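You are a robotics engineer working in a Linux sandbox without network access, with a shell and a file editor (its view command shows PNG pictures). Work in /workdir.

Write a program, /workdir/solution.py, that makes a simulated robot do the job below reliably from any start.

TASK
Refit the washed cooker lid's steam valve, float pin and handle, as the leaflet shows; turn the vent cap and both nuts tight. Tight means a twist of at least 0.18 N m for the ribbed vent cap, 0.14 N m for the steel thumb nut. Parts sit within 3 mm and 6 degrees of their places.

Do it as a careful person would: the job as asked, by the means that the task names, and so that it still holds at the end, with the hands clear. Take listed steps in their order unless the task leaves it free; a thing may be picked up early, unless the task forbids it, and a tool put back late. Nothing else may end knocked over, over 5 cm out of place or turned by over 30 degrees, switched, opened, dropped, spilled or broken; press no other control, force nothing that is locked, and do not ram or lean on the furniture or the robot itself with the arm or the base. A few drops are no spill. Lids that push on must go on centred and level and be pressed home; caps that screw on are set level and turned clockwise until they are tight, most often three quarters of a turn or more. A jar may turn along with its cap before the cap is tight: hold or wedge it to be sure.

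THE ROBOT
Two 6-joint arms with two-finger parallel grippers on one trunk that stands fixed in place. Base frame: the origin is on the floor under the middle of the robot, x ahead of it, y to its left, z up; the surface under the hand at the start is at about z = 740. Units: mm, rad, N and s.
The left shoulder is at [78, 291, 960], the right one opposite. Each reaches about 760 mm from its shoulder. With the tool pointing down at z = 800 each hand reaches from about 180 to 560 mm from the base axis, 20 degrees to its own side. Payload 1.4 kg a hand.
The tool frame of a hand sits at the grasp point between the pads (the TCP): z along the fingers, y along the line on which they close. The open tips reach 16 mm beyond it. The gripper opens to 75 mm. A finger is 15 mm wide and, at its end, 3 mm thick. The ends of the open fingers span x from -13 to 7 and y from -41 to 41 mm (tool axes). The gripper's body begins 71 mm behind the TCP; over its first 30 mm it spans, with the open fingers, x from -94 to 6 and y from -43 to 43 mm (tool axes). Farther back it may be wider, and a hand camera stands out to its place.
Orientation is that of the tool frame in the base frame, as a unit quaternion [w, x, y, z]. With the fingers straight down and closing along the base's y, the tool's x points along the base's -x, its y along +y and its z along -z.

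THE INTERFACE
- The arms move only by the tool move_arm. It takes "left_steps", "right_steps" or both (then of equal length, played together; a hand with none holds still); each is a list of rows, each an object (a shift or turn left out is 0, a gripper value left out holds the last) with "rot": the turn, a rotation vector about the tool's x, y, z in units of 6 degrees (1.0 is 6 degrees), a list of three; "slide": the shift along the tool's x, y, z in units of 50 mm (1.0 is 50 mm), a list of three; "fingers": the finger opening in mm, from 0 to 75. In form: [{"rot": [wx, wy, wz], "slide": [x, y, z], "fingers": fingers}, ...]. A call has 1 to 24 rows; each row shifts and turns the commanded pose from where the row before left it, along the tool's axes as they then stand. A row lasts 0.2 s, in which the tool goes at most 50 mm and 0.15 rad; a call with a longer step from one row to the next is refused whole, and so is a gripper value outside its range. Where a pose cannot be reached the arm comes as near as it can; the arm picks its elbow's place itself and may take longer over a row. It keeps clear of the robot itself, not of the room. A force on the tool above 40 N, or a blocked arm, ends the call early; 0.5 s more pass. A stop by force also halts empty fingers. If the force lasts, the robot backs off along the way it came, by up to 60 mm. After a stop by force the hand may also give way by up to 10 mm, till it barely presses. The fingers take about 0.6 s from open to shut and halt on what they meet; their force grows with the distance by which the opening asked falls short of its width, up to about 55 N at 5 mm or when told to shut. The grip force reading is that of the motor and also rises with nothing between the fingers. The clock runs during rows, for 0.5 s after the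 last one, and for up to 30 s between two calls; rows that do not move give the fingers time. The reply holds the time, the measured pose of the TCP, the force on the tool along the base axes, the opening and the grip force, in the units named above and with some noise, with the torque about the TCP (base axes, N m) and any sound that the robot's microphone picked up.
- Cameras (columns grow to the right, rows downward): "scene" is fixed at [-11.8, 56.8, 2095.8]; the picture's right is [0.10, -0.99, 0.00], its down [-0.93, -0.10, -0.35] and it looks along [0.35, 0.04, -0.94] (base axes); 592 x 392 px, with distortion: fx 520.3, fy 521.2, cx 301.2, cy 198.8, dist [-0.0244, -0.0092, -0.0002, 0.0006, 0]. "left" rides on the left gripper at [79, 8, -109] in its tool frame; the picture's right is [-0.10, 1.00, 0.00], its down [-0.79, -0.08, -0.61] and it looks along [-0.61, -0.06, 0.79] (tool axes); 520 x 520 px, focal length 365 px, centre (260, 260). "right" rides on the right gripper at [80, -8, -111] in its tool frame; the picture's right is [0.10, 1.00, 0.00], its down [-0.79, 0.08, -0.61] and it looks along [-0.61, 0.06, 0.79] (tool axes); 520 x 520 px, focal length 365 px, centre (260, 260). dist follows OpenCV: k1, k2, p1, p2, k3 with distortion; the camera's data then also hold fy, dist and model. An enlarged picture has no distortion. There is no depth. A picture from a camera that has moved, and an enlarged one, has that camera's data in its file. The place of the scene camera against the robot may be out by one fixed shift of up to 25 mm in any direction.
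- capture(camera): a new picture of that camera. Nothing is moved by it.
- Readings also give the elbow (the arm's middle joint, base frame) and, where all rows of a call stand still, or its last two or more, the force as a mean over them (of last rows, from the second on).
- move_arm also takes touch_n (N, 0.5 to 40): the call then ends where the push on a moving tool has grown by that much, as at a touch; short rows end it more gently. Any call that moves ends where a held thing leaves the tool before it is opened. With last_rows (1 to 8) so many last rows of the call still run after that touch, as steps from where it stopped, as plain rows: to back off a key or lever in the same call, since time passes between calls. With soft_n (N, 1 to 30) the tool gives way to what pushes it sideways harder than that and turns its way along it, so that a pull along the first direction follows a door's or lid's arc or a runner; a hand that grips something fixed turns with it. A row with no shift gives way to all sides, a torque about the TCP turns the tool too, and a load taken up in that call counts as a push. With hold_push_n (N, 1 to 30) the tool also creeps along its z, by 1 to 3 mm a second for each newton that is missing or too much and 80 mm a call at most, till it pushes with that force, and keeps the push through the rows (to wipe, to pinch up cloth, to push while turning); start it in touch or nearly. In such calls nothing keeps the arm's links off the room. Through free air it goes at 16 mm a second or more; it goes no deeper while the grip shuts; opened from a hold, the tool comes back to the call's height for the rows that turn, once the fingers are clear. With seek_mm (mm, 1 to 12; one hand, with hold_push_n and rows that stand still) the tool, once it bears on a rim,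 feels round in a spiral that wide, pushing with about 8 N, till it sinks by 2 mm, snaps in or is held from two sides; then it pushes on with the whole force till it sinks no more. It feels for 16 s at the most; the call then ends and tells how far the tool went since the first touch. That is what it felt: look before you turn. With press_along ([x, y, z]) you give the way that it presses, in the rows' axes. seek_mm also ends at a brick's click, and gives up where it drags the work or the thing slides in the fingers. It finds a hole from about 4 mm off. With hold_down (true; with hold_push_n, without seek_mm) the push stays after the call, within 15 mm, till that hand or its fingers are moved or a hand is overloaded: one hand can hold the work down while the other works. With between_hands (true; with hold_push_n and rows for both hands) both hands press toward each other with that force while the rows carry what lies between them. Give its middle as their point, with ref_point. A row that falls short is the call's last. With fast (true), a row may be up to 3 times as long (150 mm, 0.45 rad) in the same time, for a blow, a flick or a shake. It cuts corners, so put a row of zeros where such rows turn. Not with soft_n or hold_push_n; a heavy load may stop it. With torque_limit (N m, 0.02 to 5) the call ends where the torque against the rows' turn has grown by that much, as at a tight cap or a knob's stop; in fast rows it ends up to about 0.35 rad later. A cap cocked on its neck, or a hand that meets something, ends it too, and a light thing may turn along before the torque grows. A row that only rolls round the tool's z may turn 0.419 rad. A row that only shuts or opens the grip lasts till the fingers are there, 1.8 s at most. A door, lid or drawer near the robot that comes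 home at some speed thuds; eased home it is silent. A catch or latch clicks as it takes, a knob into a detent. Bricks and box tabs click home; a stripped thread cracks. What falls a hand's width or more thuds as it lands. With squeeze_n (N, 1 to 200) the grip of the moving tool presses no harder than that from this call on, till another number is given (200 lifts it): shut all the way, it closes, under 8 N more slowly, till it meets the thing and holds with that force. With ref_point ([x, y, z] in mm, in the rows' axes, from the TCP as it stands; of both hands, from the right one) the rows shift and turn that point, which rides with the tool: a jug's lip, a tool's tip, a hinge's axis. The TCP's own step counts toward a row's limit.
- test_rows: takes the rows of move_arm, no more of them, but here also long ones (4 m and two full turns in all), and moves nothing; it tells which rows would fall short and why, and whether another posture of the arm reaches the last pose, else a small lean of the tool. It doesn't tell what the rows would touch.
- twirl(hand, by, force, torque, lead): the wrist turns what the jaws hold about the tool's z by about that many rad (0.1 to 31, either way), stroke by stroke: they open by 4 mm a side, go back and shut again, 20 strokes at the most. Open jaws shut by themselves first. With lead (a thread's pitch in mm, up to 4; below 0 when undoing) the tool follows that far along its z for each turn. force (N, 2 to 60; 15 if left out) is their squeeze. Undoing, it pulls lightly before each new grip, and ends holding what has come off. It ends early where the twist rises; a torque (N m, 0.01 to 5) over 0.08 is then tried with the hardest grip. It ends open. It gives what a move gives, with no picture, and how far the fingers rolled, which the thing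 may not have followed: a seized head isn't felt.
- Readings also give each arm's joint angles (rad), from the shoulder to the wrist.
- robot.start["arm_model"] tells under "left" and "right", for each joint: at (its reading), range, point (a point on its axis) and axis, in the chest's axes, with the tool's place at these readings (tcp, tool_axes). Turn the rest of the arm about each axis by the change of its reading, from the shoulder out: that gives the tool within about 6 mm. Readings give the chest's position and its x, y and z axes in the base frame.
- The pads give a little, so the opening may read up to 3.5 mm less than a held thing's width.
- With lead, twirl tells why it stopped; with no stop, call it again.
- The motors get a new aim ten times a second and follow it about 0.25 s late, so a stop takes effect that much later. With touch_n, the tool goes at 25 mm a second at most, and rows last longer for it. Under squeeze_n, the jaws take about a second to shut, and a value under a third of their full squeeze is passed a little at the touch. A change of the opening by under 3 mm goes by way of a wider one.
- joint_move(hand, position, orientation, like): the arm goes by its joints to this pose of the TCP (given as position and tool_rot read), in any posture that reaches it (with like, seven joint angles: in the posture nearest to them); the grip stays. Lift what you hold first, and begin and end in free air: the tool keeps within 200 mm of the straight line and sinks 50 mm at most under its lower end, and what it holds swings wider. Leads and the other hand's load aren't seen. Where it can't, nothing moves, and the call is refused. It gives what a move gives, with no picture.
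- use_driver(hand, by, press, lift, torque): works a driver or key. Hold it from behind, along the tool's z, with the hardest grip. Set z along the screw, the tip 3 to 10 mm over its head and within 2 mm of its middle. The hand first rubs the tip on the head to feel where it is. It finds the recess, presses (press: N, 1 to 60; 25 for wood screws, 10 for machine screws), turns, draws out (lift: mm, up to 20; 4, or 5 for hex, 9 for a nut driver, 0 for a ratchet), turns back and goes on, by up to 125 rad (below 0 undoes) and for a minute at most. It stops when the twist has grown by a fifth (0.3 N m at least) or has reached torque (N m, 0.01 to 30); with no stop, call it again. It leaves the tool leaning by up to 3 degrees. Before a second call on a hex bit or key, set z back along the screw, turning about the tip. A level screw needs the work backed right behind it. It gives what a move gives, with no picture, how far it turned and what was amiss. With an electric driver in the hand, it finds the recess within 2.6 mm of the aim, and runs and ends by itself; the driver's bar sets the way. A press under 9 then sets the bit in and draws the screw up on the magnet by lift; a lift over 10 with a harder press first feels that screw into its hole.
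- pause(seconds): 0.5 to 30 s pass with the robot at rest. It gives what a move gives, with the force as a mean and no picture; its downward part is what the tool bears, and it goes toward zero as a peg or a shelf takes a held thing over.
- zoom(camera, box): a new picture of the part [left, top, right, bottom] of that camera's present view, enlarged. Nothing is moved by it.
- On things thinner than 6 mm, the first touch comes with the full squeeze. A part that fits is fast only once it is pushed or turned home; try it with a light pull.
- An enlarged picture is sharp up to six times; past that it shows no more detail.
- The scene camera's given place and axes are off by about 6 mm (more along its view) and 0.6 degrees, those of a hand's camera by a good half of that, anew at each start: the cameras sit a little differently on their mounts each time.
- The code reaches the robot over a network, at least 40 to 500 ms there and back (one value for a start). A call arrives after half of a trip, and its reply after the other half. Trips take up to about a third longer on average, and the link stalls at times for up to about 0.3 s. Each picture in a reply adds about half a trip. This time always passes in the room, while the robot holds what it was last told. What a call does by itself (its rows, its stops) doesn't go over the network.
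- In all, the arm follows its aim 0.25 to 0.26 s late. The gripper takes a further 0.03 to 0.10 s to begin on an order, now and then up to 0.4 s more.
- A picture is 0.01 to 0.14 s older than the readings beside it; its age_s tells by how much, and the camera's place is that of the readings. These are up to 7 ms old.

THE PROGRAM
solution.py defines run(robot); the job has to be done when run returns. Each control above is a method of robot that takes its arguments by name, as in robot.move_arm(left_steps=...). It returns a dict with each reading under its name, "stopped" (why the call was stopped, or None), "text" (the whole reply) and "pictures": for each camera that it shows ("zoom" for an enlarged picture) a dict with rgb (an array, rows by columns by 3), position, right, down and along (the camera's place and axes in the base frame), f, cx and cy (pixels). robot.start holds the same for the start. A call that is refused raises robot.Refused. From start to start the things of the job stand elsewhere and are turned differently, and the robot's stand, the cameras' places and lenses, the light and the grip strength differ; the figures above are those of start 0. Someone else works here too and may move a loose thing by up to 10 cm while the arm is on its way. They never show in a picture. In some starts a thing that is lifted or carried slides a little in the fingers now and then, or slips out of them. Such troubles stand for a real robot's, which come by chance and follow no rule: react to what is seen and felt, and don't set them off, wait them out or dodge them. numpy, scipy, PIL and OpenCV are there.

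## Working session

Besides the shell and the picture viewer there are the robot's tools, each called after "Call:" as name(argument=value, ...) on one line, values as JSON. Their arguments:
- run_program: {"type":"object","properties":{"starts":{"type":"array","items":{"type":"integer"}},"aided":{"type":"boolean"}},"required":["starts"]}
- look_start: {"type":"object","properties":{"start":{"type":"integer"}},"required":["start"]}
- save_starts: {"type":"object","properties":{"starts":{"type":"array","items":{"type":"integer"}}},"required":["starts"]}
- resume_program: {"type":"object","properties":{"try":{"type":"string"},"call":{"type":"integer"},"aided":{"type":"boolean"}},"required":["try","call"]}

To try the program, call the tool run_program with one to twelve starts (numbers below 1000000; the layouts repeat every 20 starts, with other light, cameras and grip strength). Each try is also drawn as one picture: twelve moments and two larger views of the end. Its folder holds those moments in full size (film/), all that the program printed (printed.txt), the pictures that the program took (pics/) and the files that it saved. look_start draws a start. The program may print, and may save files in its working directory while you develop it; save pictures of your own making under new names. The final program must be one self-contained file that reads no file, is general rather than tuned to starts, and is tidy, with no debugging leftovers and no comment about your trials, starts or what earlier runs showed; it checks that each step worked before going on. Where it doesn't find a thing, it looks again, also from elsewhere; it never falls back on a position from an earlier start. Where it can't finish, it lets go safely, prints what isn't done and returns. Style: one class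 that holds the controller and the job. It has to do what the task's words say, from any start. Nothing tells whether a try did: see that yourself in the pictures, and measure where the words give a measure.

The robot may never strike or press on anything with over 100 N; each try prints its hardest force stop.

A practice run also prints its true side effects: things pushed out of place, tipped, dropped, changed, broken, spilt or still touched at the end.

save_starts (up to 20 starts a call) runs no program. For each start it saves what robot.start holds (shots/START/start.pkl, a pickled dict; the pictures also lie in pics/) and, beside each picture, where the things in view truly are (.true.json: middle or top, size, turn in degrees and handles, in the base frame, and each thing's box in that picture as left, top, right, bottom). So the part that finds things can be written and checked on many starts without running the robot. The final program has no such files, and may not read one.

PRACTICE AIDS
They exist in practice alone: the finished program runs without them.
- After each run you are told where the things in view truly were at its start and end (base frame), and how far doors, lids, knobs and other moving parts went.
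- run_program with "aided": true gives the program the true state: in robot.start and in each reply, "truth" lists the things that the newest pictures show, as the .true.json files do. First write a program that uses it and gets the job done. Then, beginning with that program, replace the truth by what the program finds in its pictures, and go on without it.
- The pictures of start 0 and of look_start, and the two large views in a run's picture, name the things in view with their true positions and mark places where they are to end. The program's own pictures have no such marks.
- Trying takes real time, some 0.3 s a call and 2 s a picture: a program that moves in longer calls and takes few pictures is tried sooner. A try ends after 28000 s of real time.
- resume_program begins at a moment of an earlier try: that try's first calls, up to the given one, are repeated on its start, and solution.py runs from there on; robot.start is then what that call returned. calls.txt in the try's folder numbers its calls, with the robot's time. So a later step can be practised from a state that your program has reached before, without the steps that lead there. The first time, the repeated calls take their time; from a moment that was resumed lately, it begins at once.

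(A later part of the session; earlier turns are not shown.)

View /tmp/a.png

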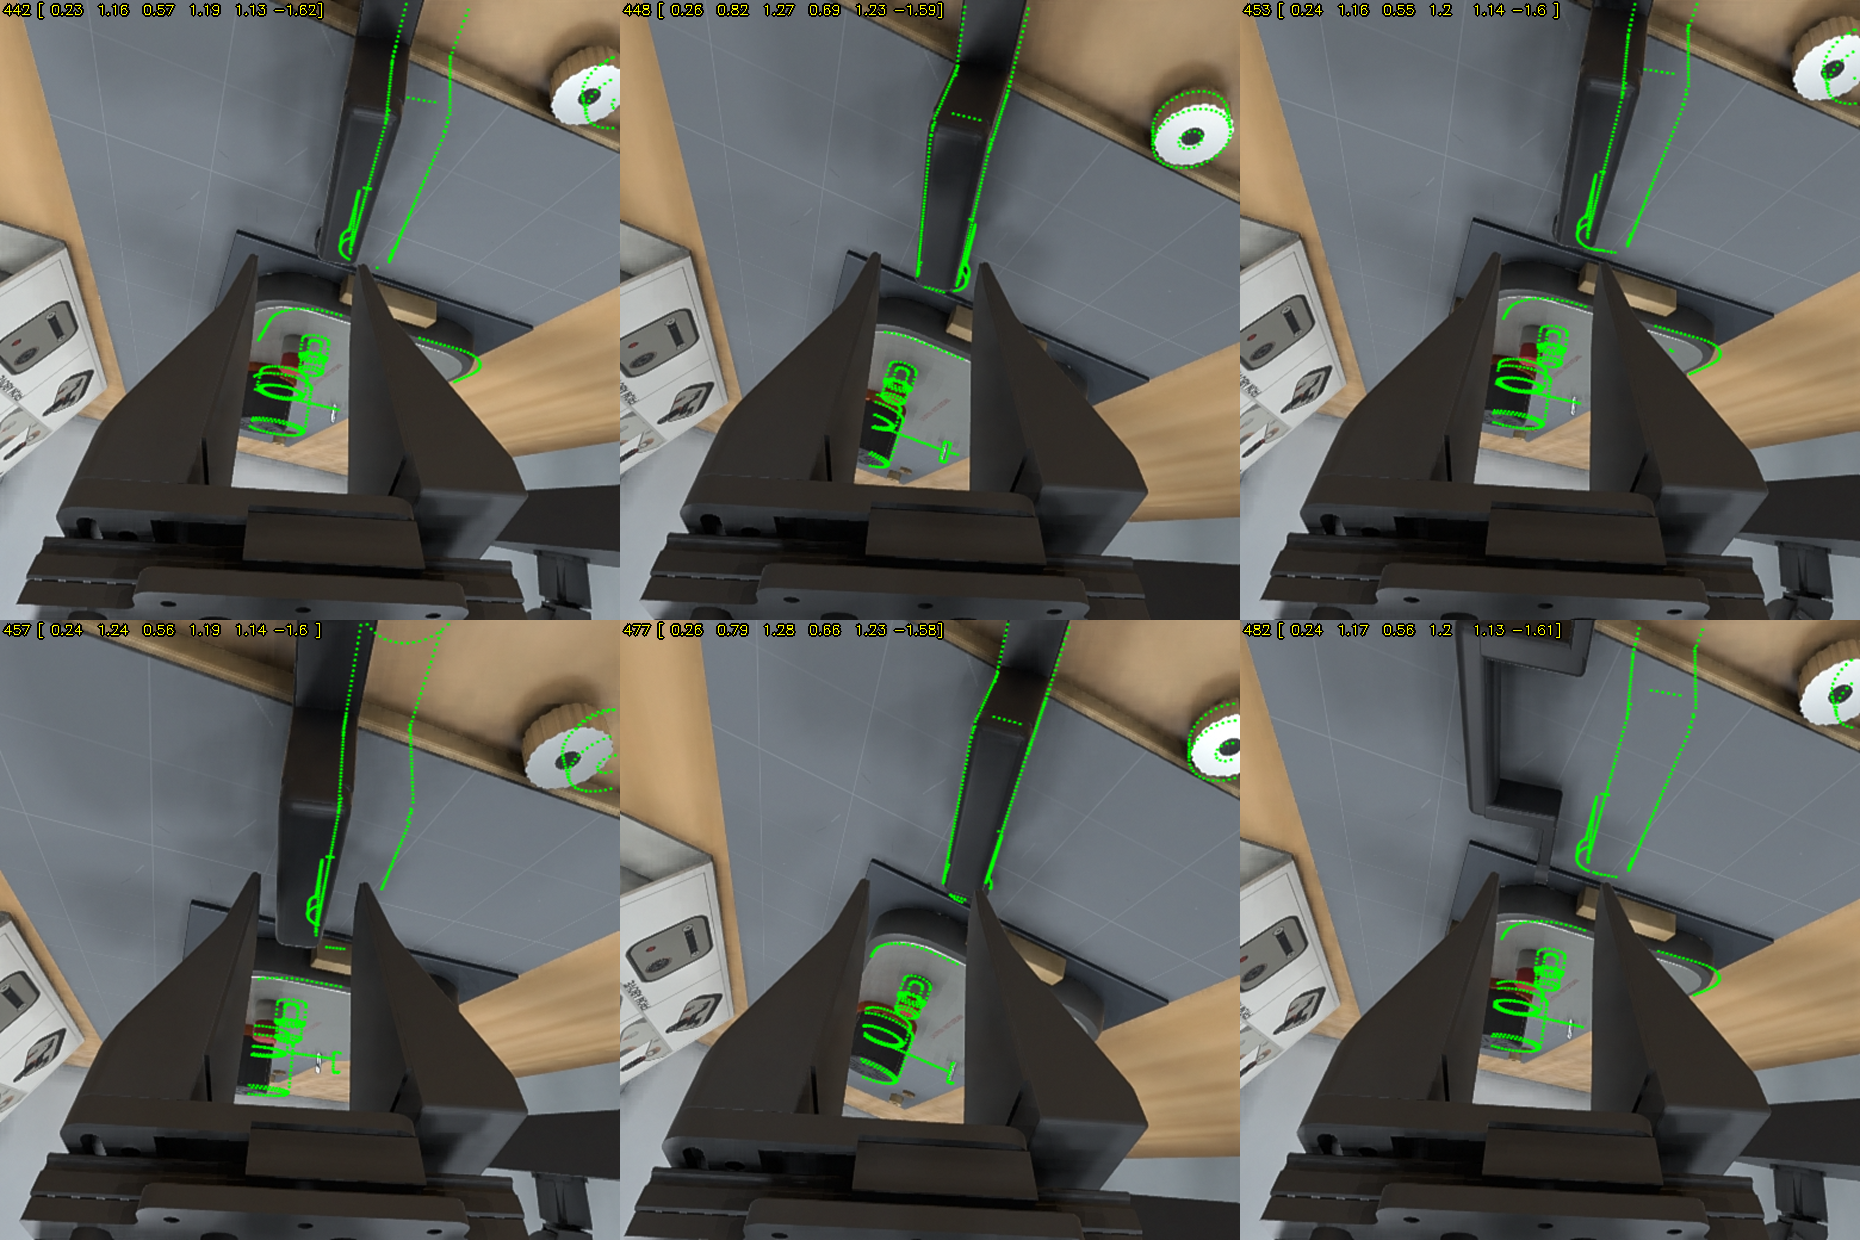

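```bash
cd /workdir; ls; wc -l src/*; cat build.sh; cat dev/t_f.py; cat /tmp/ed.py
```

```text
build.sh
core.py
dev
kin0.py
mont.py
pics
runs
shots
solution.py
src
start0
  120 src/10_head.py
   50 src/15_things.py
  108 src/17_parts.py
  217 src/20_arm.py
  231 src/30_see.py
  159 src/40_room.py
  141 src/45_search.py
   92 src/50_plan.py
  363 src/60_hand.py
    3 src/90_tail.py
 1484 total
#!/bin/bash
# build.sh [dev tail]: core.py is the program proper; solution.py gets the dev tail if one is named
cd /workdir; cat src/[0-9]*.py > core.py; cp core.py solution.py
[ -n "$1" ] && cat "$1" >> solution.py
python3 -c "import solution" && wc -l core.py


import time,sys,os,re,traceback; sys.path.insert(0,'/workdir/dev')
import devmix
MAXSET,MAXT=10,5200
def run(robot):
    class F(devmix.make(LidFitter,globals())):
        def advance(s,part):
            s.step=part.name;s.save_state(part.name);s.log('cpu',round(time.process_time()));super().advance(part)
        def log(s,*a):
            super().log(*a)
            s.nset=getattr(s,'nset',0)+(a[0]=='SETBACK')
            if a[0]=='SETBACK' and s.nset>MAXSET or a[0]=='cpu' and time.time()-s.t0>MAXT: raise TimeoutError('dev limit')
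        def calibrate(s,arm): s.step='cal';super().calibrate(arm)
        def search(s): s.step='search';super().search();s.log('searched')
        def pick(s,part): s.step=part.name+' pick';return super().pick(part)
        def insert(s,arm): s.step=arm.held.name+' insert';return super().insert(arm)
        def inspect(s,part): s.step=part.name+' inspect';return super().inspect(part)
        def screw(s,part): s.step=part.name+' screw';return super().screw(part)
        def set_down(s,arm,*a): s.step=arm.held.name+' down';return super().set_down(arm,*a)
    s=F(robot);s.resume()
    try: s.run();s.log('END',[p.name for p in s.unfinished()],'cpu',round(time.process_time()))
    except Exception: s.log(traceback.format_exc())
    finally: s.flush()
import re
def sub(f,a,b,n=1):
    p='/workdir/src/'+f;s=open(p).read();assert s.count(a)>=1 and (n==0 or s.count(a)==n),(f,a,s.count(a));open(p,'w').write(s.replace(a,b))
```

```bash
cd /workdir; cat src/10_head.py src/15_things.py src/17_parts.py src/20_arm.py
```

```text
"""Refits the steam valve, the float pin and the handle of a cooker lid.

Each arm calibrates itself on the lid with its hand camera. Parts are found and measured by fitting
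their outlines to pictures, steered onto their places by sight, and checked after they are let go.
Poses are 4 x 4 matrices in the base frame; units are mm, rad, N and s.
"""
from contextlib import suppress
from types import SimpleNamespace as Record

import cv2
import numpy as np
from numpy.linalg import inv, norm
from scipy.optimize import least_squares
from scipy.spatial.distance import cdist
from scipy.spatial.transform import Rotation

X, Y, Z = 0, 1, 2
DEG = np.pi / 180
BOX_EDGES = np.array([np.roll((0, a, b), axis) for axis in (X, Y, Z) for a in (1, -1) for b in (1, -1)])


def unit(v):
    return v / np.maximum(norm(v, axis=-1, keepdims=True), 1e-9)


def spin(axis, angle):
    """The turn about X, Y or Z; an array of angles gives an array of turns."""
    i, j = (axis + 1) % 3, (axis + 2) % 3
    pose = np.tile(np.eye(4), np.shape(angle) + (1, 1))
    pose[..., i, i] = pose[..., j, j] = np.cos(angle)
    pose[..., j, i], pose[..., i, j] = np.sin(angle), -np.sin(angle)
    return pose


def turns(axis, first, end, step):
    """The turns about an axis from first up to end, in steps; all in degrees."""
    return spin(axis, np.arange(first, end, step) * DEG)


def shift(x, y, z):
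    pose = np.tile(np.eye(4), np.broadcast(x, y, z).shape + (1, 1))
    pose[..., X, 3], pose[..., Y, 3], pose[..., Z, 3] = x, y, z
    return pose


def frame(axes, origin):
    pose = shift(*origin)
    pose[:3, :3] = axes
    return pose


def apply(pose, points):
    """Carries rows of points by a pose, or by each of an array of poses."""
    return np.atleast_2d(points) @ np.swapaxes(pose[..., :3, :3], -1, -2) + pose[..., None, :3, 3]


def nudge(pose, step):
    """Turns a pose about its origin by the rotation vector step[:3] and shifts it by step[3:]."""
    return frame(cv2.Rodrigues(np.array(step[:3], float))[0] @ pose[:3, :3], pose[:3, 3] + step[3:])


def offset(pose, goal):
    """The step that nudges pose onto goal."""
    turn = Rotation.from_matrix(goal[..., :3, :3] @ np.swapaxes(pose[..., :3, :3], -1, -2)).as_rotvec()
    return np.concatenate([turn, goal[..., :3, 3] - pose[..., :3, 3]], axis=-1)


def lean(pose):
    """The angle between a pose's z axis and the vertical."""
    return np.arccos(np.clip(pose[..., Z, Z], -1, 1))


def grid(*axes):
    return [a.ravel() for a in np.meshgrid(*axes, indexing='ij')]


def arc(x, y, z, radius, start=0.0, end=2 * np.pi, pieces=48):
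    a = np.linspace(start, end, pieces + 1)
    return np.column_stack([x + radius * np.cos(a), y + radius * np.sin(a), np.full(len(a), z)])


def block(low, high, bevel=0.0):
    """A box with its edges along the axes, rounded off with the radius bevel."""
    return Record(pose=shift(*np.add(low, high) / 2), half=np.abs(np.subtract(high, low)) / 2, bevel=bevel, round=False)


def drum(x, y, radius, bottom, top):
    """An upright cylinder."""
    return Record(pose=shift(x, y, (bottom + top) / 2), half=np.array([radius, (top - bottom) / 2]), round=True)


def hull_points(solids):
    """Points on the rims and corners of these solids."""
    points = []
    for solid in solids:
        if solid.round:
            points += [apply(solid.pose, arc(0, 0, end * solid.half[1], solid.half[0], pieces=24)) for end in (1, -1)]
        else:
            points.append(apply(solid.pose, np.column_stack(grid(*[(-half, half) for half in solid.half]))))
    return np.vstack(points)


def figure(lathes=(), lines=(), blocks=(), ball=0.0):
    """What a thing looks like: turned bodies, weighted edge lines, boxes, a ball.

    A lathe is (x, y, profile), with rows (radius, z, weight of that rim, weight of the flank above).
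    """
    lines, turned = [(np.array(line, float), weight) for line, weight in lines], []
    for x, y, profile in lathes:
        profile = np.array(profile, float)
        floor = profile[:, 1].min() - 0.5
        section = np.zeros((int(np.ptp(profile[:, 1]) * 10) + 11, int(profile[:, 0].max() * 10) + 16), np.uint8)
        corners = np.column_stack([np.where(profile[:, 0] > 0, profile[:, 0] + 1, 0), profile[:, 1] - floor])
        cv2.fillPoly(section, [np.round(corners * 10).astype(np.int32)], 1)
        section = cv2.erode(section, np.ones((5, 5), np.uint8))[:, 10:] > 0
        turned.append(Record(origin=np.array([x, y, 0.0]), profile=profile, floor=floor, section=section))
        lines += [(arc(x, y, z, radius), weight) for radius, z, weight, _ in profile if weight]
    return Record(lathes=turned, lines=lines, blocks=blocks, ball=ball)


# The robot.
SIDE = {'left': 1, 'right': -1}
UPPER_ARM, FOREARM, WRIST_LINK, WRIST_TO_TCP = 264.0, (245.0, 0, 60.0), 74.0, (44.0, 0, 166.33)
JOINT_LOW = np.array([-2.583, -1.536, 0.3, -1.536, 0.035, -2.059])
JOINT_HIGH = np.array([3.019, 2.059, 3.054, 1.536, 3.107, 2.059])
PARKED = np.array([-0.5, -0.1, 1.9, 1.2, 1.57, 0.0])
STRAIGHT, LEAST_BEND = np.arctan2(FOREARM[Z], FOREARM[X]), 0.28
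OPEN = 75.0
FRICTION_LAG = 0.0045
GEAR_PLAY = np.array([0.0027, 0, 0, 0, 0, 0])
# Cross-sections of a finger: z, x of its front and its back edge, thickness.
FINGER = np.array([(-62, 11, -84, 25), (-35, 10, -51, 14), (-10, 8.6, -26.5, 6), (10.4, 7.6, -10.3, 3.5),
                   (16.2, 6.5, -3.7, 3)])
# Spread of an arm's errors: six joint offsets, then turn and shift of its hand and of its base.
ARM_SPREAD = np.array([0.015, 0.01, 0.01, 0.06, 0.06, 0.06] + [0.005] * 3 + [1.5] * 3 + [0.01] * 3 + [20.0] * 3)

# The lid, measured from the middle of its plate's top, and the levels under it.
PLATE_Z, BOARD_Z, TABLE_Z = 777.5, 752.0, 740.0
NECK, GUIDE, STUDS = (40, 35), (40, -55), ((-40, 72), (-40, -72))
PLATE, MAT = np.array([85, 110]), np.array([102, 126])
BOARD, HOLDERS = ((-105, -250), (195, 510)), ((-66, 428, 14), (-69, 373, 7))


def finger_figure(opening):
    edges = [([(7.44, 1.38, 15), (8.77, 6.34, -15.7), (10.6, 21.4, -55)], 1), ([(6, 0.2, 16.4), (6, 1.3, 16.4)], 3),
             ([(-3.7, 0, 15), (-10.3, 0, 10.4), (-26.5, 0.42, -10), (-51.2, 2.4, -35)], 1)]
    return figure(lines=[(np.add(line, (0, opening / 2, 0)) * (1, side, 1), weight)
                         for line, weight in edges for side in (1, -1)])


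def finger_screen(opening):
    """The fingers, as boxes that hide what lies behind them."""
    return figure(blocks=[block((back, side * (opening / 2 + 0.5), near), (front, side * (opening / 2 + thick), far))
                          for (near, front, back, thick), far in zip(FINGER, FINGER[1:, 0]) for side in (1, -1)])


def lid_figure():
    neck = [(17.4, 0, 0, 0), (20.85, 0, 1, 1), (20.85, 8, 0, 0), (21.15, 9, 0, 1), (21.15, 15, 0, 0), (19.75, 16, 0.5, 0),
            (18.4, 16, 0.5, 0), (17.4, 15, 0.5, 0)]
    guide = [(5, 0, 0, 0), (9.46, 0, 0.7, 1), (9.46, 13, 1, 0), (6.4, 13, 1, 0), (5.2, 11.8, 1, 0)]
    stud = [(0, 0, 0, 0), (2.98, 0, 0.5, 1), (2.98, 16.5, 0, 1), (2, 18, 1, 0), (0, 18, 0, 0)]
    rim = np.vstack([arc(45.1 * x, 70.1 * y, -0.1, 31.6, k * np.pi / 2, (k + 1) * np.pi / 2, 6)
                     for k, (x, y) in enumerate([(1, 1), (-1, 1), (-1, -1), (1, -1)])])
    return figure([(*NECK, neck), (*GUIDE, guide)] + [(*place, stud) for place in STUDS],
                  [(np.vstack([rim, rim[:1]]), 1), (arc(*NECK, 0, 6), 1)])


LID = lid_figure()


PADS = np.array([(-2, 0, 0), (-1, 0, 4), (0, 0, 8), (1, 0, 11), (3, 0, 12.5), (-1, 0, 12.5), (4, 0, 14)])
STANDING = np.vstack([np.eye(4)[None], turns(Z, 0, 360, 60) @ spin(Y, 22 * DEG)])
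TOPPLED = np.vstack([turns(Z, 0, 360, 22.5) @ spin(Y, np.pi / 2), spin(Y, np.pi)[None]])


def handle_figure():
    eye = [(3.95, 0, 0.5, 0), (11.92, 0, 1, 1), (11.92, 6.35, 1, 0), (3.95, 6.35, 2, 0)]
    blocks = [block((-39.8, -8.75, 28.1), (39.8, 8.75, 39.8), 3.9)]
    for end in (1, -1):
        blocks += [block((30.1 * end, -8.95, 0), (39.9 * end, 8.95, 36), 2.4),
                   block((31 * end, -8.95, 0), (66 * end, 8.95, 5.9), 1.2)]
    return figure([(x, 0, eye) for x in (72, -72)], blocks=blocks)


def gripper_points(opening, gap):
    """Points on the hand in the tool frame, each with the berth that it needs; the fingers are to shut by gap."""
    points = []
    for z in (16.2, 13, 10.4, 6, 1, -4, -10, -18, -26, -35, -48, -62):
        front, back, thick = (np.interp(z, FINGER[:, 0], column) for column in FINGER.T[1:])
        points += [(x, side * (opening / 2 + y), z, (16.2 - z) / 13) for x in np.linspace(front, back, 3)
                   for y in (-gap, thick) for side in (1, -1)]
    points += [(x, y, z, 8) for x in (-94, -60, -26, 6) for y in (-45, -15, 15, 45) for z in (-71, -101)]
    points += [(85, 0, -117, 20), (50, 0, -124, 15), (-44, 0, -166, 55), (-44, 0, -230, 55)]
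    return np.array(points)


def grasps(places, tilts, width, merit=0.0, pads=PADS):
    """Ways to hold a part at these frames, closing along their y: the tool's poses, widths and merits."""
    place, pad, tilt = grid(range(len(places)), range(len(pads)), np.multiply(tilts, DEG))
    poses = np.array(places)[place] @ spin(Y, np.pi - tilt) @ shift(*-pads[pad].T)
    merits = merit - (pads[pad, Z] / 14) ** 2 - np.minimum(np.abs(tilt - 18 * DEG), 0.7)
    return poses, np.full(len(poses), width), merits


def make_part(name, colour, shape, solids, ways, seat, mouth, **extras):
    """A part of the lid.

    Its likenesses are the turns that leave it alike, its attitudes the ways it may lie, its leans the
    slants from which it rights itself, its clarity the usual score of its fits.
    Heights over its seat: at top it is clear of the lid, at mouth it
    enters, and to rest the hand brings it. twist is the torque that makes it tight, after about so many turns.
    """
    poses, widths, merits = (np.concatenate(column) for column in zip(*ways))
    part = Record(name=name, kind=name.split()[-1], colour=colour, shape=shape, solids=solids, points=hull_points(solids), grasps=poses,
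                  widths=widths, merits=merits, seat=seat, top=mouth, mouth=mouth, rest=0.0, twist=0.0, round=True,
                  likenesses=turns(Z, -180, 180, 15), leans=np.eye(4)[None], slants=np.eye(4)[None], clarity=0.8, pose=None, tight=False)
    vars(part).update(extras)
    part.middle = (part.points.min(axis=0) + part.points.max(axis=0)) / 2
    part.radius = norm(part.points - part.middle, axis=1).max()
    part.span = 2.4 * part.radius + 18
    return part


def turned_part(name, colour, profile, solids, grip, seat, mouth, **extras):
    """A round part. It is held by its flanks at the height grip, or by its ends where it lies on its side."""
    radius, height = np.max(profile, axis=0)[:2]
    ways = [grasps([shift(0, 0, grip)], np.r_[-170:-60:10, -60:60:5, 60:181:10], 2 * radius),
            grasps(shift(0, 0, max(grip, height - 5) + np.array([2, 4, 6])), range(30, 65, 5), 2 * radius, -1.5, PADS[-1:]),
            grasps(shift(0, 0, height / 2) @ turns(X, -90, 180, 180), [0], height, -0.5)]
    return make_part(name, colour, figure([(0, 0, profile)]), solids, ways, shift(*seat), mouth,
                     **{'attitudes': np.vstack([STANDING, TOPPLED]), 'leans': turns(Y, -18, 19, 18), **extras})


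def handle_part():
    """The handle. It is held by its bar: across it, or from above and below where it lies on its side."""
    shape = handle_figure()
    solids = shape.blocks + [drum(x, 0, 12, 0, 6.2) for x in (-72, 72)]
    ways = [grasps([shift(x, 0, 34.5)], range(-45, 60, 5), 18, -abs(x) / 50) for x in (-18, 0, 18)]
    ways += [grasps(shift(0, 0, 34) @ spin(X, np.array([cant, -cant]) * DEG), range(-30, 50, 10), 18.5, -0.5 - cant / 60,
                    PADS[1:4]) for cant in (15, 25, 35, 45)]
    ways.append(grasps(shift(0, 0, 34) @ turns(X, -90, 180, 180), range(-30, 50, 15), 12))
    attitudes = np.vstack([turns(Z, 0, 180, 6), turns(Z, 0, 360, 6) @ spin(X, 94 * DEG)])
    return make_part('handle', 'black', shape, solids, ways, shift(-40, 0, 0) @ spin(Z, np.pi / 2), 18, round=False,
                     likenesses=turns(Z, 0, 360, 180), attitudes=attitudes, leans=turns(X, -18, 19, 18))


def part_list():
    """The parts in the leaflet's order."""
    upright = np.eye(4)[None]
    ring = turned_part('sealing ring', 'red',
                       [(21.8, 1, 0, 0), (22.8, 0, 0, 0), (27.5, 0, 1, 1), (27.5, 8, 1, 0), (22.8, 8, 0.7, 0),
                        (21.8, 7, 0.7, 0), (21.8, 1, 0.5, 0)],
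                       [drum(0, 0, 27.5, 0, 8)], 5.5, (*NECK, 0), 16, attitudes=STANDING, leans=upright, slants=turns(Y, -5, 6, 5))
    body = turned_part('valve body', 'steel',
                       [(0, 0, 0, 0), (15.8, 0, 0.5, 0.5), (16.9, 1.2, 0.5, 1), (16.9, 28, 1, 0), (14.8, 28, 1, 0),
                        (14.8, 3, 0, 0), (8.55, 3, 0, 0.5), (8.55, 25.5, 1, 0), (6.3, 25.5, 0.5, 0), (4.4, 23.8, 0.7, 0),
                        (4.4, 3, 0, 0), (0, 3, 0, 0)],
                       [drum(0, 0, 17, 0, 28)], 23, (*NECK, 0), 16)
    ball = make_part('valve ball', 'steel', figure(ball=8.0), [drum(0, 0, 8, -8, 8)], [grasps(upright, [18], 16)],
                     shift(*NECK, 30), 10, rest=5.0, clarity=0.58, attitudes=upright,
                     likenesses=(turns(Z, -180, 180, 15)[:, None] @ turns(Y, -35, 35, 5)).reshape(-1, 4, 4))
    cap = turned_part('vent cap', 'black',
                      [(0, 34, 0, 0), (22.5, 34, 0, 0), (22.5, 0, 1, 0), (25.8, 0, 1, 1), (25.8, 35, 0, 0),
                       (25.2, 37.6, 0.7, 1), (23.7, 39, 1, 0), (0, 39, 0, 0)],
                      [drum(0, 0, 26, 0, 39)], 26, (*NECK, 8), 8, top=30, rest=3.3, twist=0.18, turns=2)
    pin = turned_part('float pin', 'red',
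                      [(0, 0, 0, 0), (3.3, 0, 0.5, 1), (4.4, 1.2, 0.5, 1), (4.4, 12.25, 0, 0), (7.9, 12.25, 1, 1),
                       (7.9, 21.7, 0.7, 1), (6.2, 23.2, 0.7, 0), (0, 23.2, 0, 0)],
                      [drum(0, 0, 4.5, 0, 12), drum(0, 0, 8, 12, 23)], 18, (*GUIDE, 0.8), 12.2, leans=upright)
    nuts = [turned_part(f'{which} nut', 'steel',
                        [(3.25, 0, 0.5, 0), (6.98, 0, 1, 1), (6.98, 5.1, 0, 0), (10.86, 5.1, 1, 1), (10.86, 15, 1, 0),
                         (3.25, 15, 2, 0)],
                        [drum(0, 0, 7, 0, 5.1), drum(0, 0, 10.8, 5.1, 15)], 10.5, (*place, 6.3), 11.7,
                        rest=7.0, twist=0.14, turns=6.5)
            for which, place in zip(('left', 'right'), STUDS)]
    return [ring, body, ball, cap, pin, handle_part(), *nuts]


class Setback(Exception):
    """A step did not go as planned."""


class LidFitter:
    """The controller and the job."""

    def __init__(self, robot):
        self.robot = robot
        self.reply = robot.start
        self.random = np.random.default_rng(0)
        self.lid = self.lost_at = self.current = None
        self.parts = part_list()
        self.arms = [Record(name=name, side=side, base=shift(60, 300 * side, robot.start['chest position'][Z]),
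                            errors=np.zeros(18), eye_error=np.eye(4), sightings=[], sag=np.zeros(6), held=None, hold=None,
                            joints=np.zeros(6), calibrated=False)
                     for name, side in SIDE.items()]
        self.worker = self.arms[0]
        self.take(robot.start)
        for arm in self.arms:
            picture = robot.start['pictures'][arm.name]
            arm.aim, arm.mount = arm.read, inv(arm.read) @ self.camera_pose(picture)
            arm.lens = Record(f=picture['f'], centre=np.array([picture['cx'], picture['cy']]), size=len(picture['rgb']))

    # Kinematics. The readings are off by the arm's errors; poses are true ones unless named otherwise.

    @staticmethod
    def forward(arm, joints):
        """The tool's pose at these joint angles, for an arm without errors."""
        swing, shoulder, elbow, pitch, yaw, roll = np.moveaxis(joints, -1, 0)
        return (arm.base @ spin(Z, -arm.side * swing) @ shift(20, 0, 0) @ spin(Y, shoulder) @ shift(0, 0, UPPER_ARM)
                @ spin(Y, elbow - np.pi / 2) @ shift(*FOREARM) @ spin(Y, pitch) @ shift(WRIST_LINK, 0, 0)
                @ spin(Z, arm.side * (yaw - np.pi / 2)) @ spin(X, -arm.side * roll) @ spin(Y, np.pi / 2)
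                @ shift(*WRIST_TO_TCP))

    @staticmethod
    def inverse(arm, pose, least_bend=0.0):
        """The joint angles for this pose of the tool, or as near to it as the elbow's least bend allows."""
        wrist = inv(arm.base) @ pose @ inv(shift(*WRIST_TO_TCP)) @ spin(Y, -np.pi / 2)
        swing = np.arctan2(wrist[..., Y, 3], wrist[..., X, 3])
        wrist = spin(Z, -swing) @ wrist
        slope = np.arctan2(-wrist[..., Z, X], wrist[..., X, X])
        yaw = np.arcsin(np.clip(wrist[..., Y, X], -1, 1))
        roll = np.arctan2(-wrist[..., Y, Z], wrist[..., Y, Y])
        out = wrist[..., X, 3] - 20 - WRIST_LINK * np.cos(slope)
        up = wrist[..., Z, 3] + WRIST_LINK * np.sin(slope)
        fore = norm(FOREARM)
        stretch = (out ** 2 + up ** 2 - UPPER_ARM ** 2 - fore ** 2) / (2 * UPPER_ARM * fore)
        bend = np.arccos(np.clip(stretch, -1, np.cos(least_bend)))
        shoulder = np.arctan2(out, up) - np.arctan2(fore * np.sin(bend), UPPER_ARM + fore * np.cos(bend))
        elbow = bend + STRAIGHT
        return np.stack([-arm.side * swing, shoulder, elbow, slope - shoulder - elbow + np.pi / 2,
                         np.pi / 2 + arm.side * yaw, -arm.side * roll], axis=-1)

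    def true_pose(self, arm, joints, errors=None):
        """Where the tool truly is when the joints read like this."""
        errors = arm.errors if errors is None else errors
        return (nudge(arm.base, errors[12:]) @ inv(arm.base) @ self.forward(arm, joints + errors[:6])
                @ nudge(np.eye(4), errors[6:12]))

    def joints_for(self, arm, pose, least_bend=0.0):
        """What the joints read when the tool truly is at this pose."""
        ideal = arm.base @ inv(nudge(arm.base, arm.errors[12:])) @ pose @ inv(nudge(np.eye(4), arm.errors[6:12]))
        return self.inverse(arm, ideal, least_bend) - arm.errors[:6]

    def tool(self, arm):
        return self.true_pose(arm, arm.joints)

    def leeway(self, arm, poses):
        """How far the joints stay from their stops, the elbow from being straight, the hand from the other arm."""
        joints = self.joints_for(arm, poses)
        room = np.minimum(joints - JOINT_LOW, JOINT_HIGH - joints)
        room[..., 2] -= 0.2 + abs(arm.errors[2])
        return np.minimum(room.min(axis=-1) - 0.06, (arm.side * poses[..., Y, 3] + 260) / 400)

    @staticmethod
    def pointing(heading, tilt):
        """The tool with its fingers level, pointing down and by tilt toward the heading."""
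        return spin(Z, heading) @ spin(Y, np.pi - tilt)

    @staticmethod
    def backed(tools, way):
        """The tool drawn back by that way, as nearly straight up as the plane of its fingers allows."""
        up = (0, 0, 1) - tools[..., Z, Y, None] * tools[..., :3, Y] - 0.2 * tools[..., :3, Z]
        return shift(*np.moveaxis(way * unit(up), -1, 0)) @ tools

    @staticmethod
    def bearing(arm, point):
        return np.arctan2(point[..., Y] - arm.base[Y, 3], point[..., X] - arm.base[X, 3])

    # Motion.

    def take(self, reply):
        self.reply = reply
        for arm in self.arms:
            w, x, y, z = reply[f'{arm.name}_tool_rot']
            arm.read = frame(Rotation.from_quat([x, y, z, w]).as_matrix(), reply[f'{arm.name}_position'])
            motors = self.inverse(arm, arm.read)
            arm.joints = np.clip(arm.joints, motors - GEAR_PLAY, motors + GEAR_PLAY)
            arm.opening = reply[f'{arm.name}_opening']

    def send(self, arm, aims, fingers=None, rest=2, **options):
        """Leads the commanded pose through these aims, a row each. Returns why it stopped, if it did."""
        aims = list(aims) or [arm.aim]
        aims += aims[-1:] * rest
        for first in range(0, len(aims), 24):
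            path = np.array([arm.aim, *aims[first:first + 24]])
            rows = [{'rot': (step[:3] / (6 * DEG)).tolist(), 'slide': (step[3:] / 50).tolist()}
                    for step in offset(np.eye(4), inv(path[:-1]) @ path[1:])]
            if fingers is not None and first == 0:
                rows[0]['fingers'] = float(np.clip(fingers, 0, OPEN))
            self.take(self.robot.move_arm(**{f'{arm.name}_steps': rows}, **options))
            arm.aim = arm.read if self.reply['stopped'] else path[-1]
            if self.reply['stopped']:
                return self.reply['stopped']
        return None

    def reaim(self, arm):
        """Gives the commanded pose outright, since rows are steps whose small errors add up."""
        orientation = np.roll(Rotation.from_matrix(arm.aim[:3, :3]).as_quat(), 1)
        with suppress(self.robot.Refused):
            self.take(self.robot.joint_move(hand=arm.name, position=arm.aim[:3, 3].tolist(), orientation=orientation.tolist(),
                                            like=list(self.reply[f'{arm.name}_joint angles'])))

    def grip(self, arm, opening, **options):
        return self.send(arm, [], opening, **options)

    @staticmethod
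    def lengths(steps):
        """How long these steps are; a row takes one of up to 50."""
        return np.maximum(norm(steps[:, 3:], axis=1), 335 * norm(steps[:, :3], axis=1))

    def paced(self, poses, pace):
        """Picks the ends of rows from a finely drawn path, slower at both its ends."""
        way = np.r_[0, np.cumsum(self.lengths(offset(poses[:-1], poses[1:])))]
        rows = int(np.ceil(way[-1] / pace)) + 2
        strides = np.minimum(np.minimum(np.arange(rows), np.arange(rows)[::-1]) + 1, 2)
        return poses[np.minimum(np.searchsorted(way, np.cumsum(strides) / strides.sum() * way[-1]), len(way) - 1)]

    def travel(self, arm, goal, fingers=None):
        """Takes the hand through free air to a pose, in an arch no higher than the things below call for."""
        start, end = self.inverse(arm, arm.aim), self.joints_for(arm, goal, LEAST_BEND)
        share = np.linspace(0, 1, 601)[:, None]
        across = np.clip(1.3 * share - 0.15, 0, 1)
        arch = np.minimum(1, 4 * np.minimum(share, 1 - share)) * [0, -1, 0, 1, 0, 0]
        opening = max(arm.opening, fingers or 0)
        for height in (0, 0.04, 0.08, 0.12, 0.17, 0.23, 0.3, 0.4):
            path = np.clip(start + across * (end - start) + height * arch, JOINT_LOW, JOINT_HIGH)
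            room = self.clearance(self.true_pose(arm, path[::10]), opening, arm.held, arm.hold)
            if room.min() > min(12, room[0] - 1, room[-1] - 1):
                break
        stopped = self.send(arm, self.paced(self.forward(arm, path), 28 if arm.held else 42), fingers, rest=3)
        if stopped:
            raise Setback(f'the {arm.name} arm was stopped on its way: {stopped}')
        self.settle(arm)

    def settle(self, arm):
        self.reaim(arm)
        for _ in range(5):
            before = arm.read
            self.take(self.robot.pause(seconds=0.5))
            if norm(offset(before, arm.read)[3:]) < 0.6:
                return

    def follow(self, arm, poses, fingers=None, rest=1, **options):
        """Leads the tool through these poses, each joint by as much more as friction holds it back.

        A nearly straight elbow moves slowly, since its friction then reads as a large force.
        """
        joints = self.joints_for(arm, np.array(poses), LEAST_BEND)
        steps = np.diff(joints, axis=0, prepend=arm.joints[None])
        lead = FRICTION_LAG * np.clip(steps / 0.002, -1, 1)
        aims = np.vstack([self.inverse(arm, arm.aim), joints + arm.sag + lead])
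        ends = self.forward(arm, aims)
        bends = np.maximum(np.minimum(aims[:-1, 2], aims[1:, 2]) - STRAIGHT, LEAST_BEND)
        counts = np.maximum(self.lengths(offset(ends[:-1], ends[1:])) / 45, np.abs(np.diff(aims[:, 2])) / (0.15 * bends))
        counts = counts.astype(int) + 2
        rows = [self.forward(arm, np.linspace(one, other, count)[1:]) for one, other, count in zip(aims, aims[1:], counts)]
        stopped = self.send(arm, np.vstack(rows), fingers, rest, **options)
        if stopped and 'torque grew' not in stopped:
            raise Setback(f'the {arm.name} hand was stopped: {stopped}')
        return stopped

    def glide(self, arm, goal, pace=7.0, **options):
        """Takes the tool straight to the goal."""
        start = self.tool(arm)
        step = offset(start, goal)
        rows = int(max(norm(step[3:]), 200 * norm(step[:3])) / pace) + 1
        return self.follow(arm, [nudge(start, step * (k + 1) / rows) for k in range(rows)], **options)

    def steer(self, arm, goal, across, up, tries=4):
        """Brings the tool through free air to within these distances of the goal, learning how the joints sag."""
        self.reaim(arm)
        for _ in range(tries):
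            self.glide(arm, goal)
            miss = offset(self.tool(arm), goal)
            lack = self.joints_for(arm, goal) - arm.joints
            self.log('   steer', miss / self.spread(1, 1), 'sag', arm.sag * 1e3)
            if norm(miss[3:]) < 6:
                arm.sag = np.clip(arm.sag + 0.4 * np.clip(lack, -0.008, 0.008), -0.025, 0.025)
            if norm(miss[3:5]) < across and abs(miss[5]) < up:
                return
        if norm(miss[3:]) > 3 + 2 * up:
            arm.sag = np.zeros(6)
            raise Setback(f'the {arm.name} hand falls short of its goal')

    def call_on(self, arm):
        """Clears the way for this arm by parking the other."""
        for other in self.arms:
            if other is not arm:
                self.park(other)
        self.worker = arm

    def park(self, arm):
        if np.abs(arm.joints - PARKED).max() > 0.1:
            self.travel(arm, self.true_pose(arm, PARKED))
```

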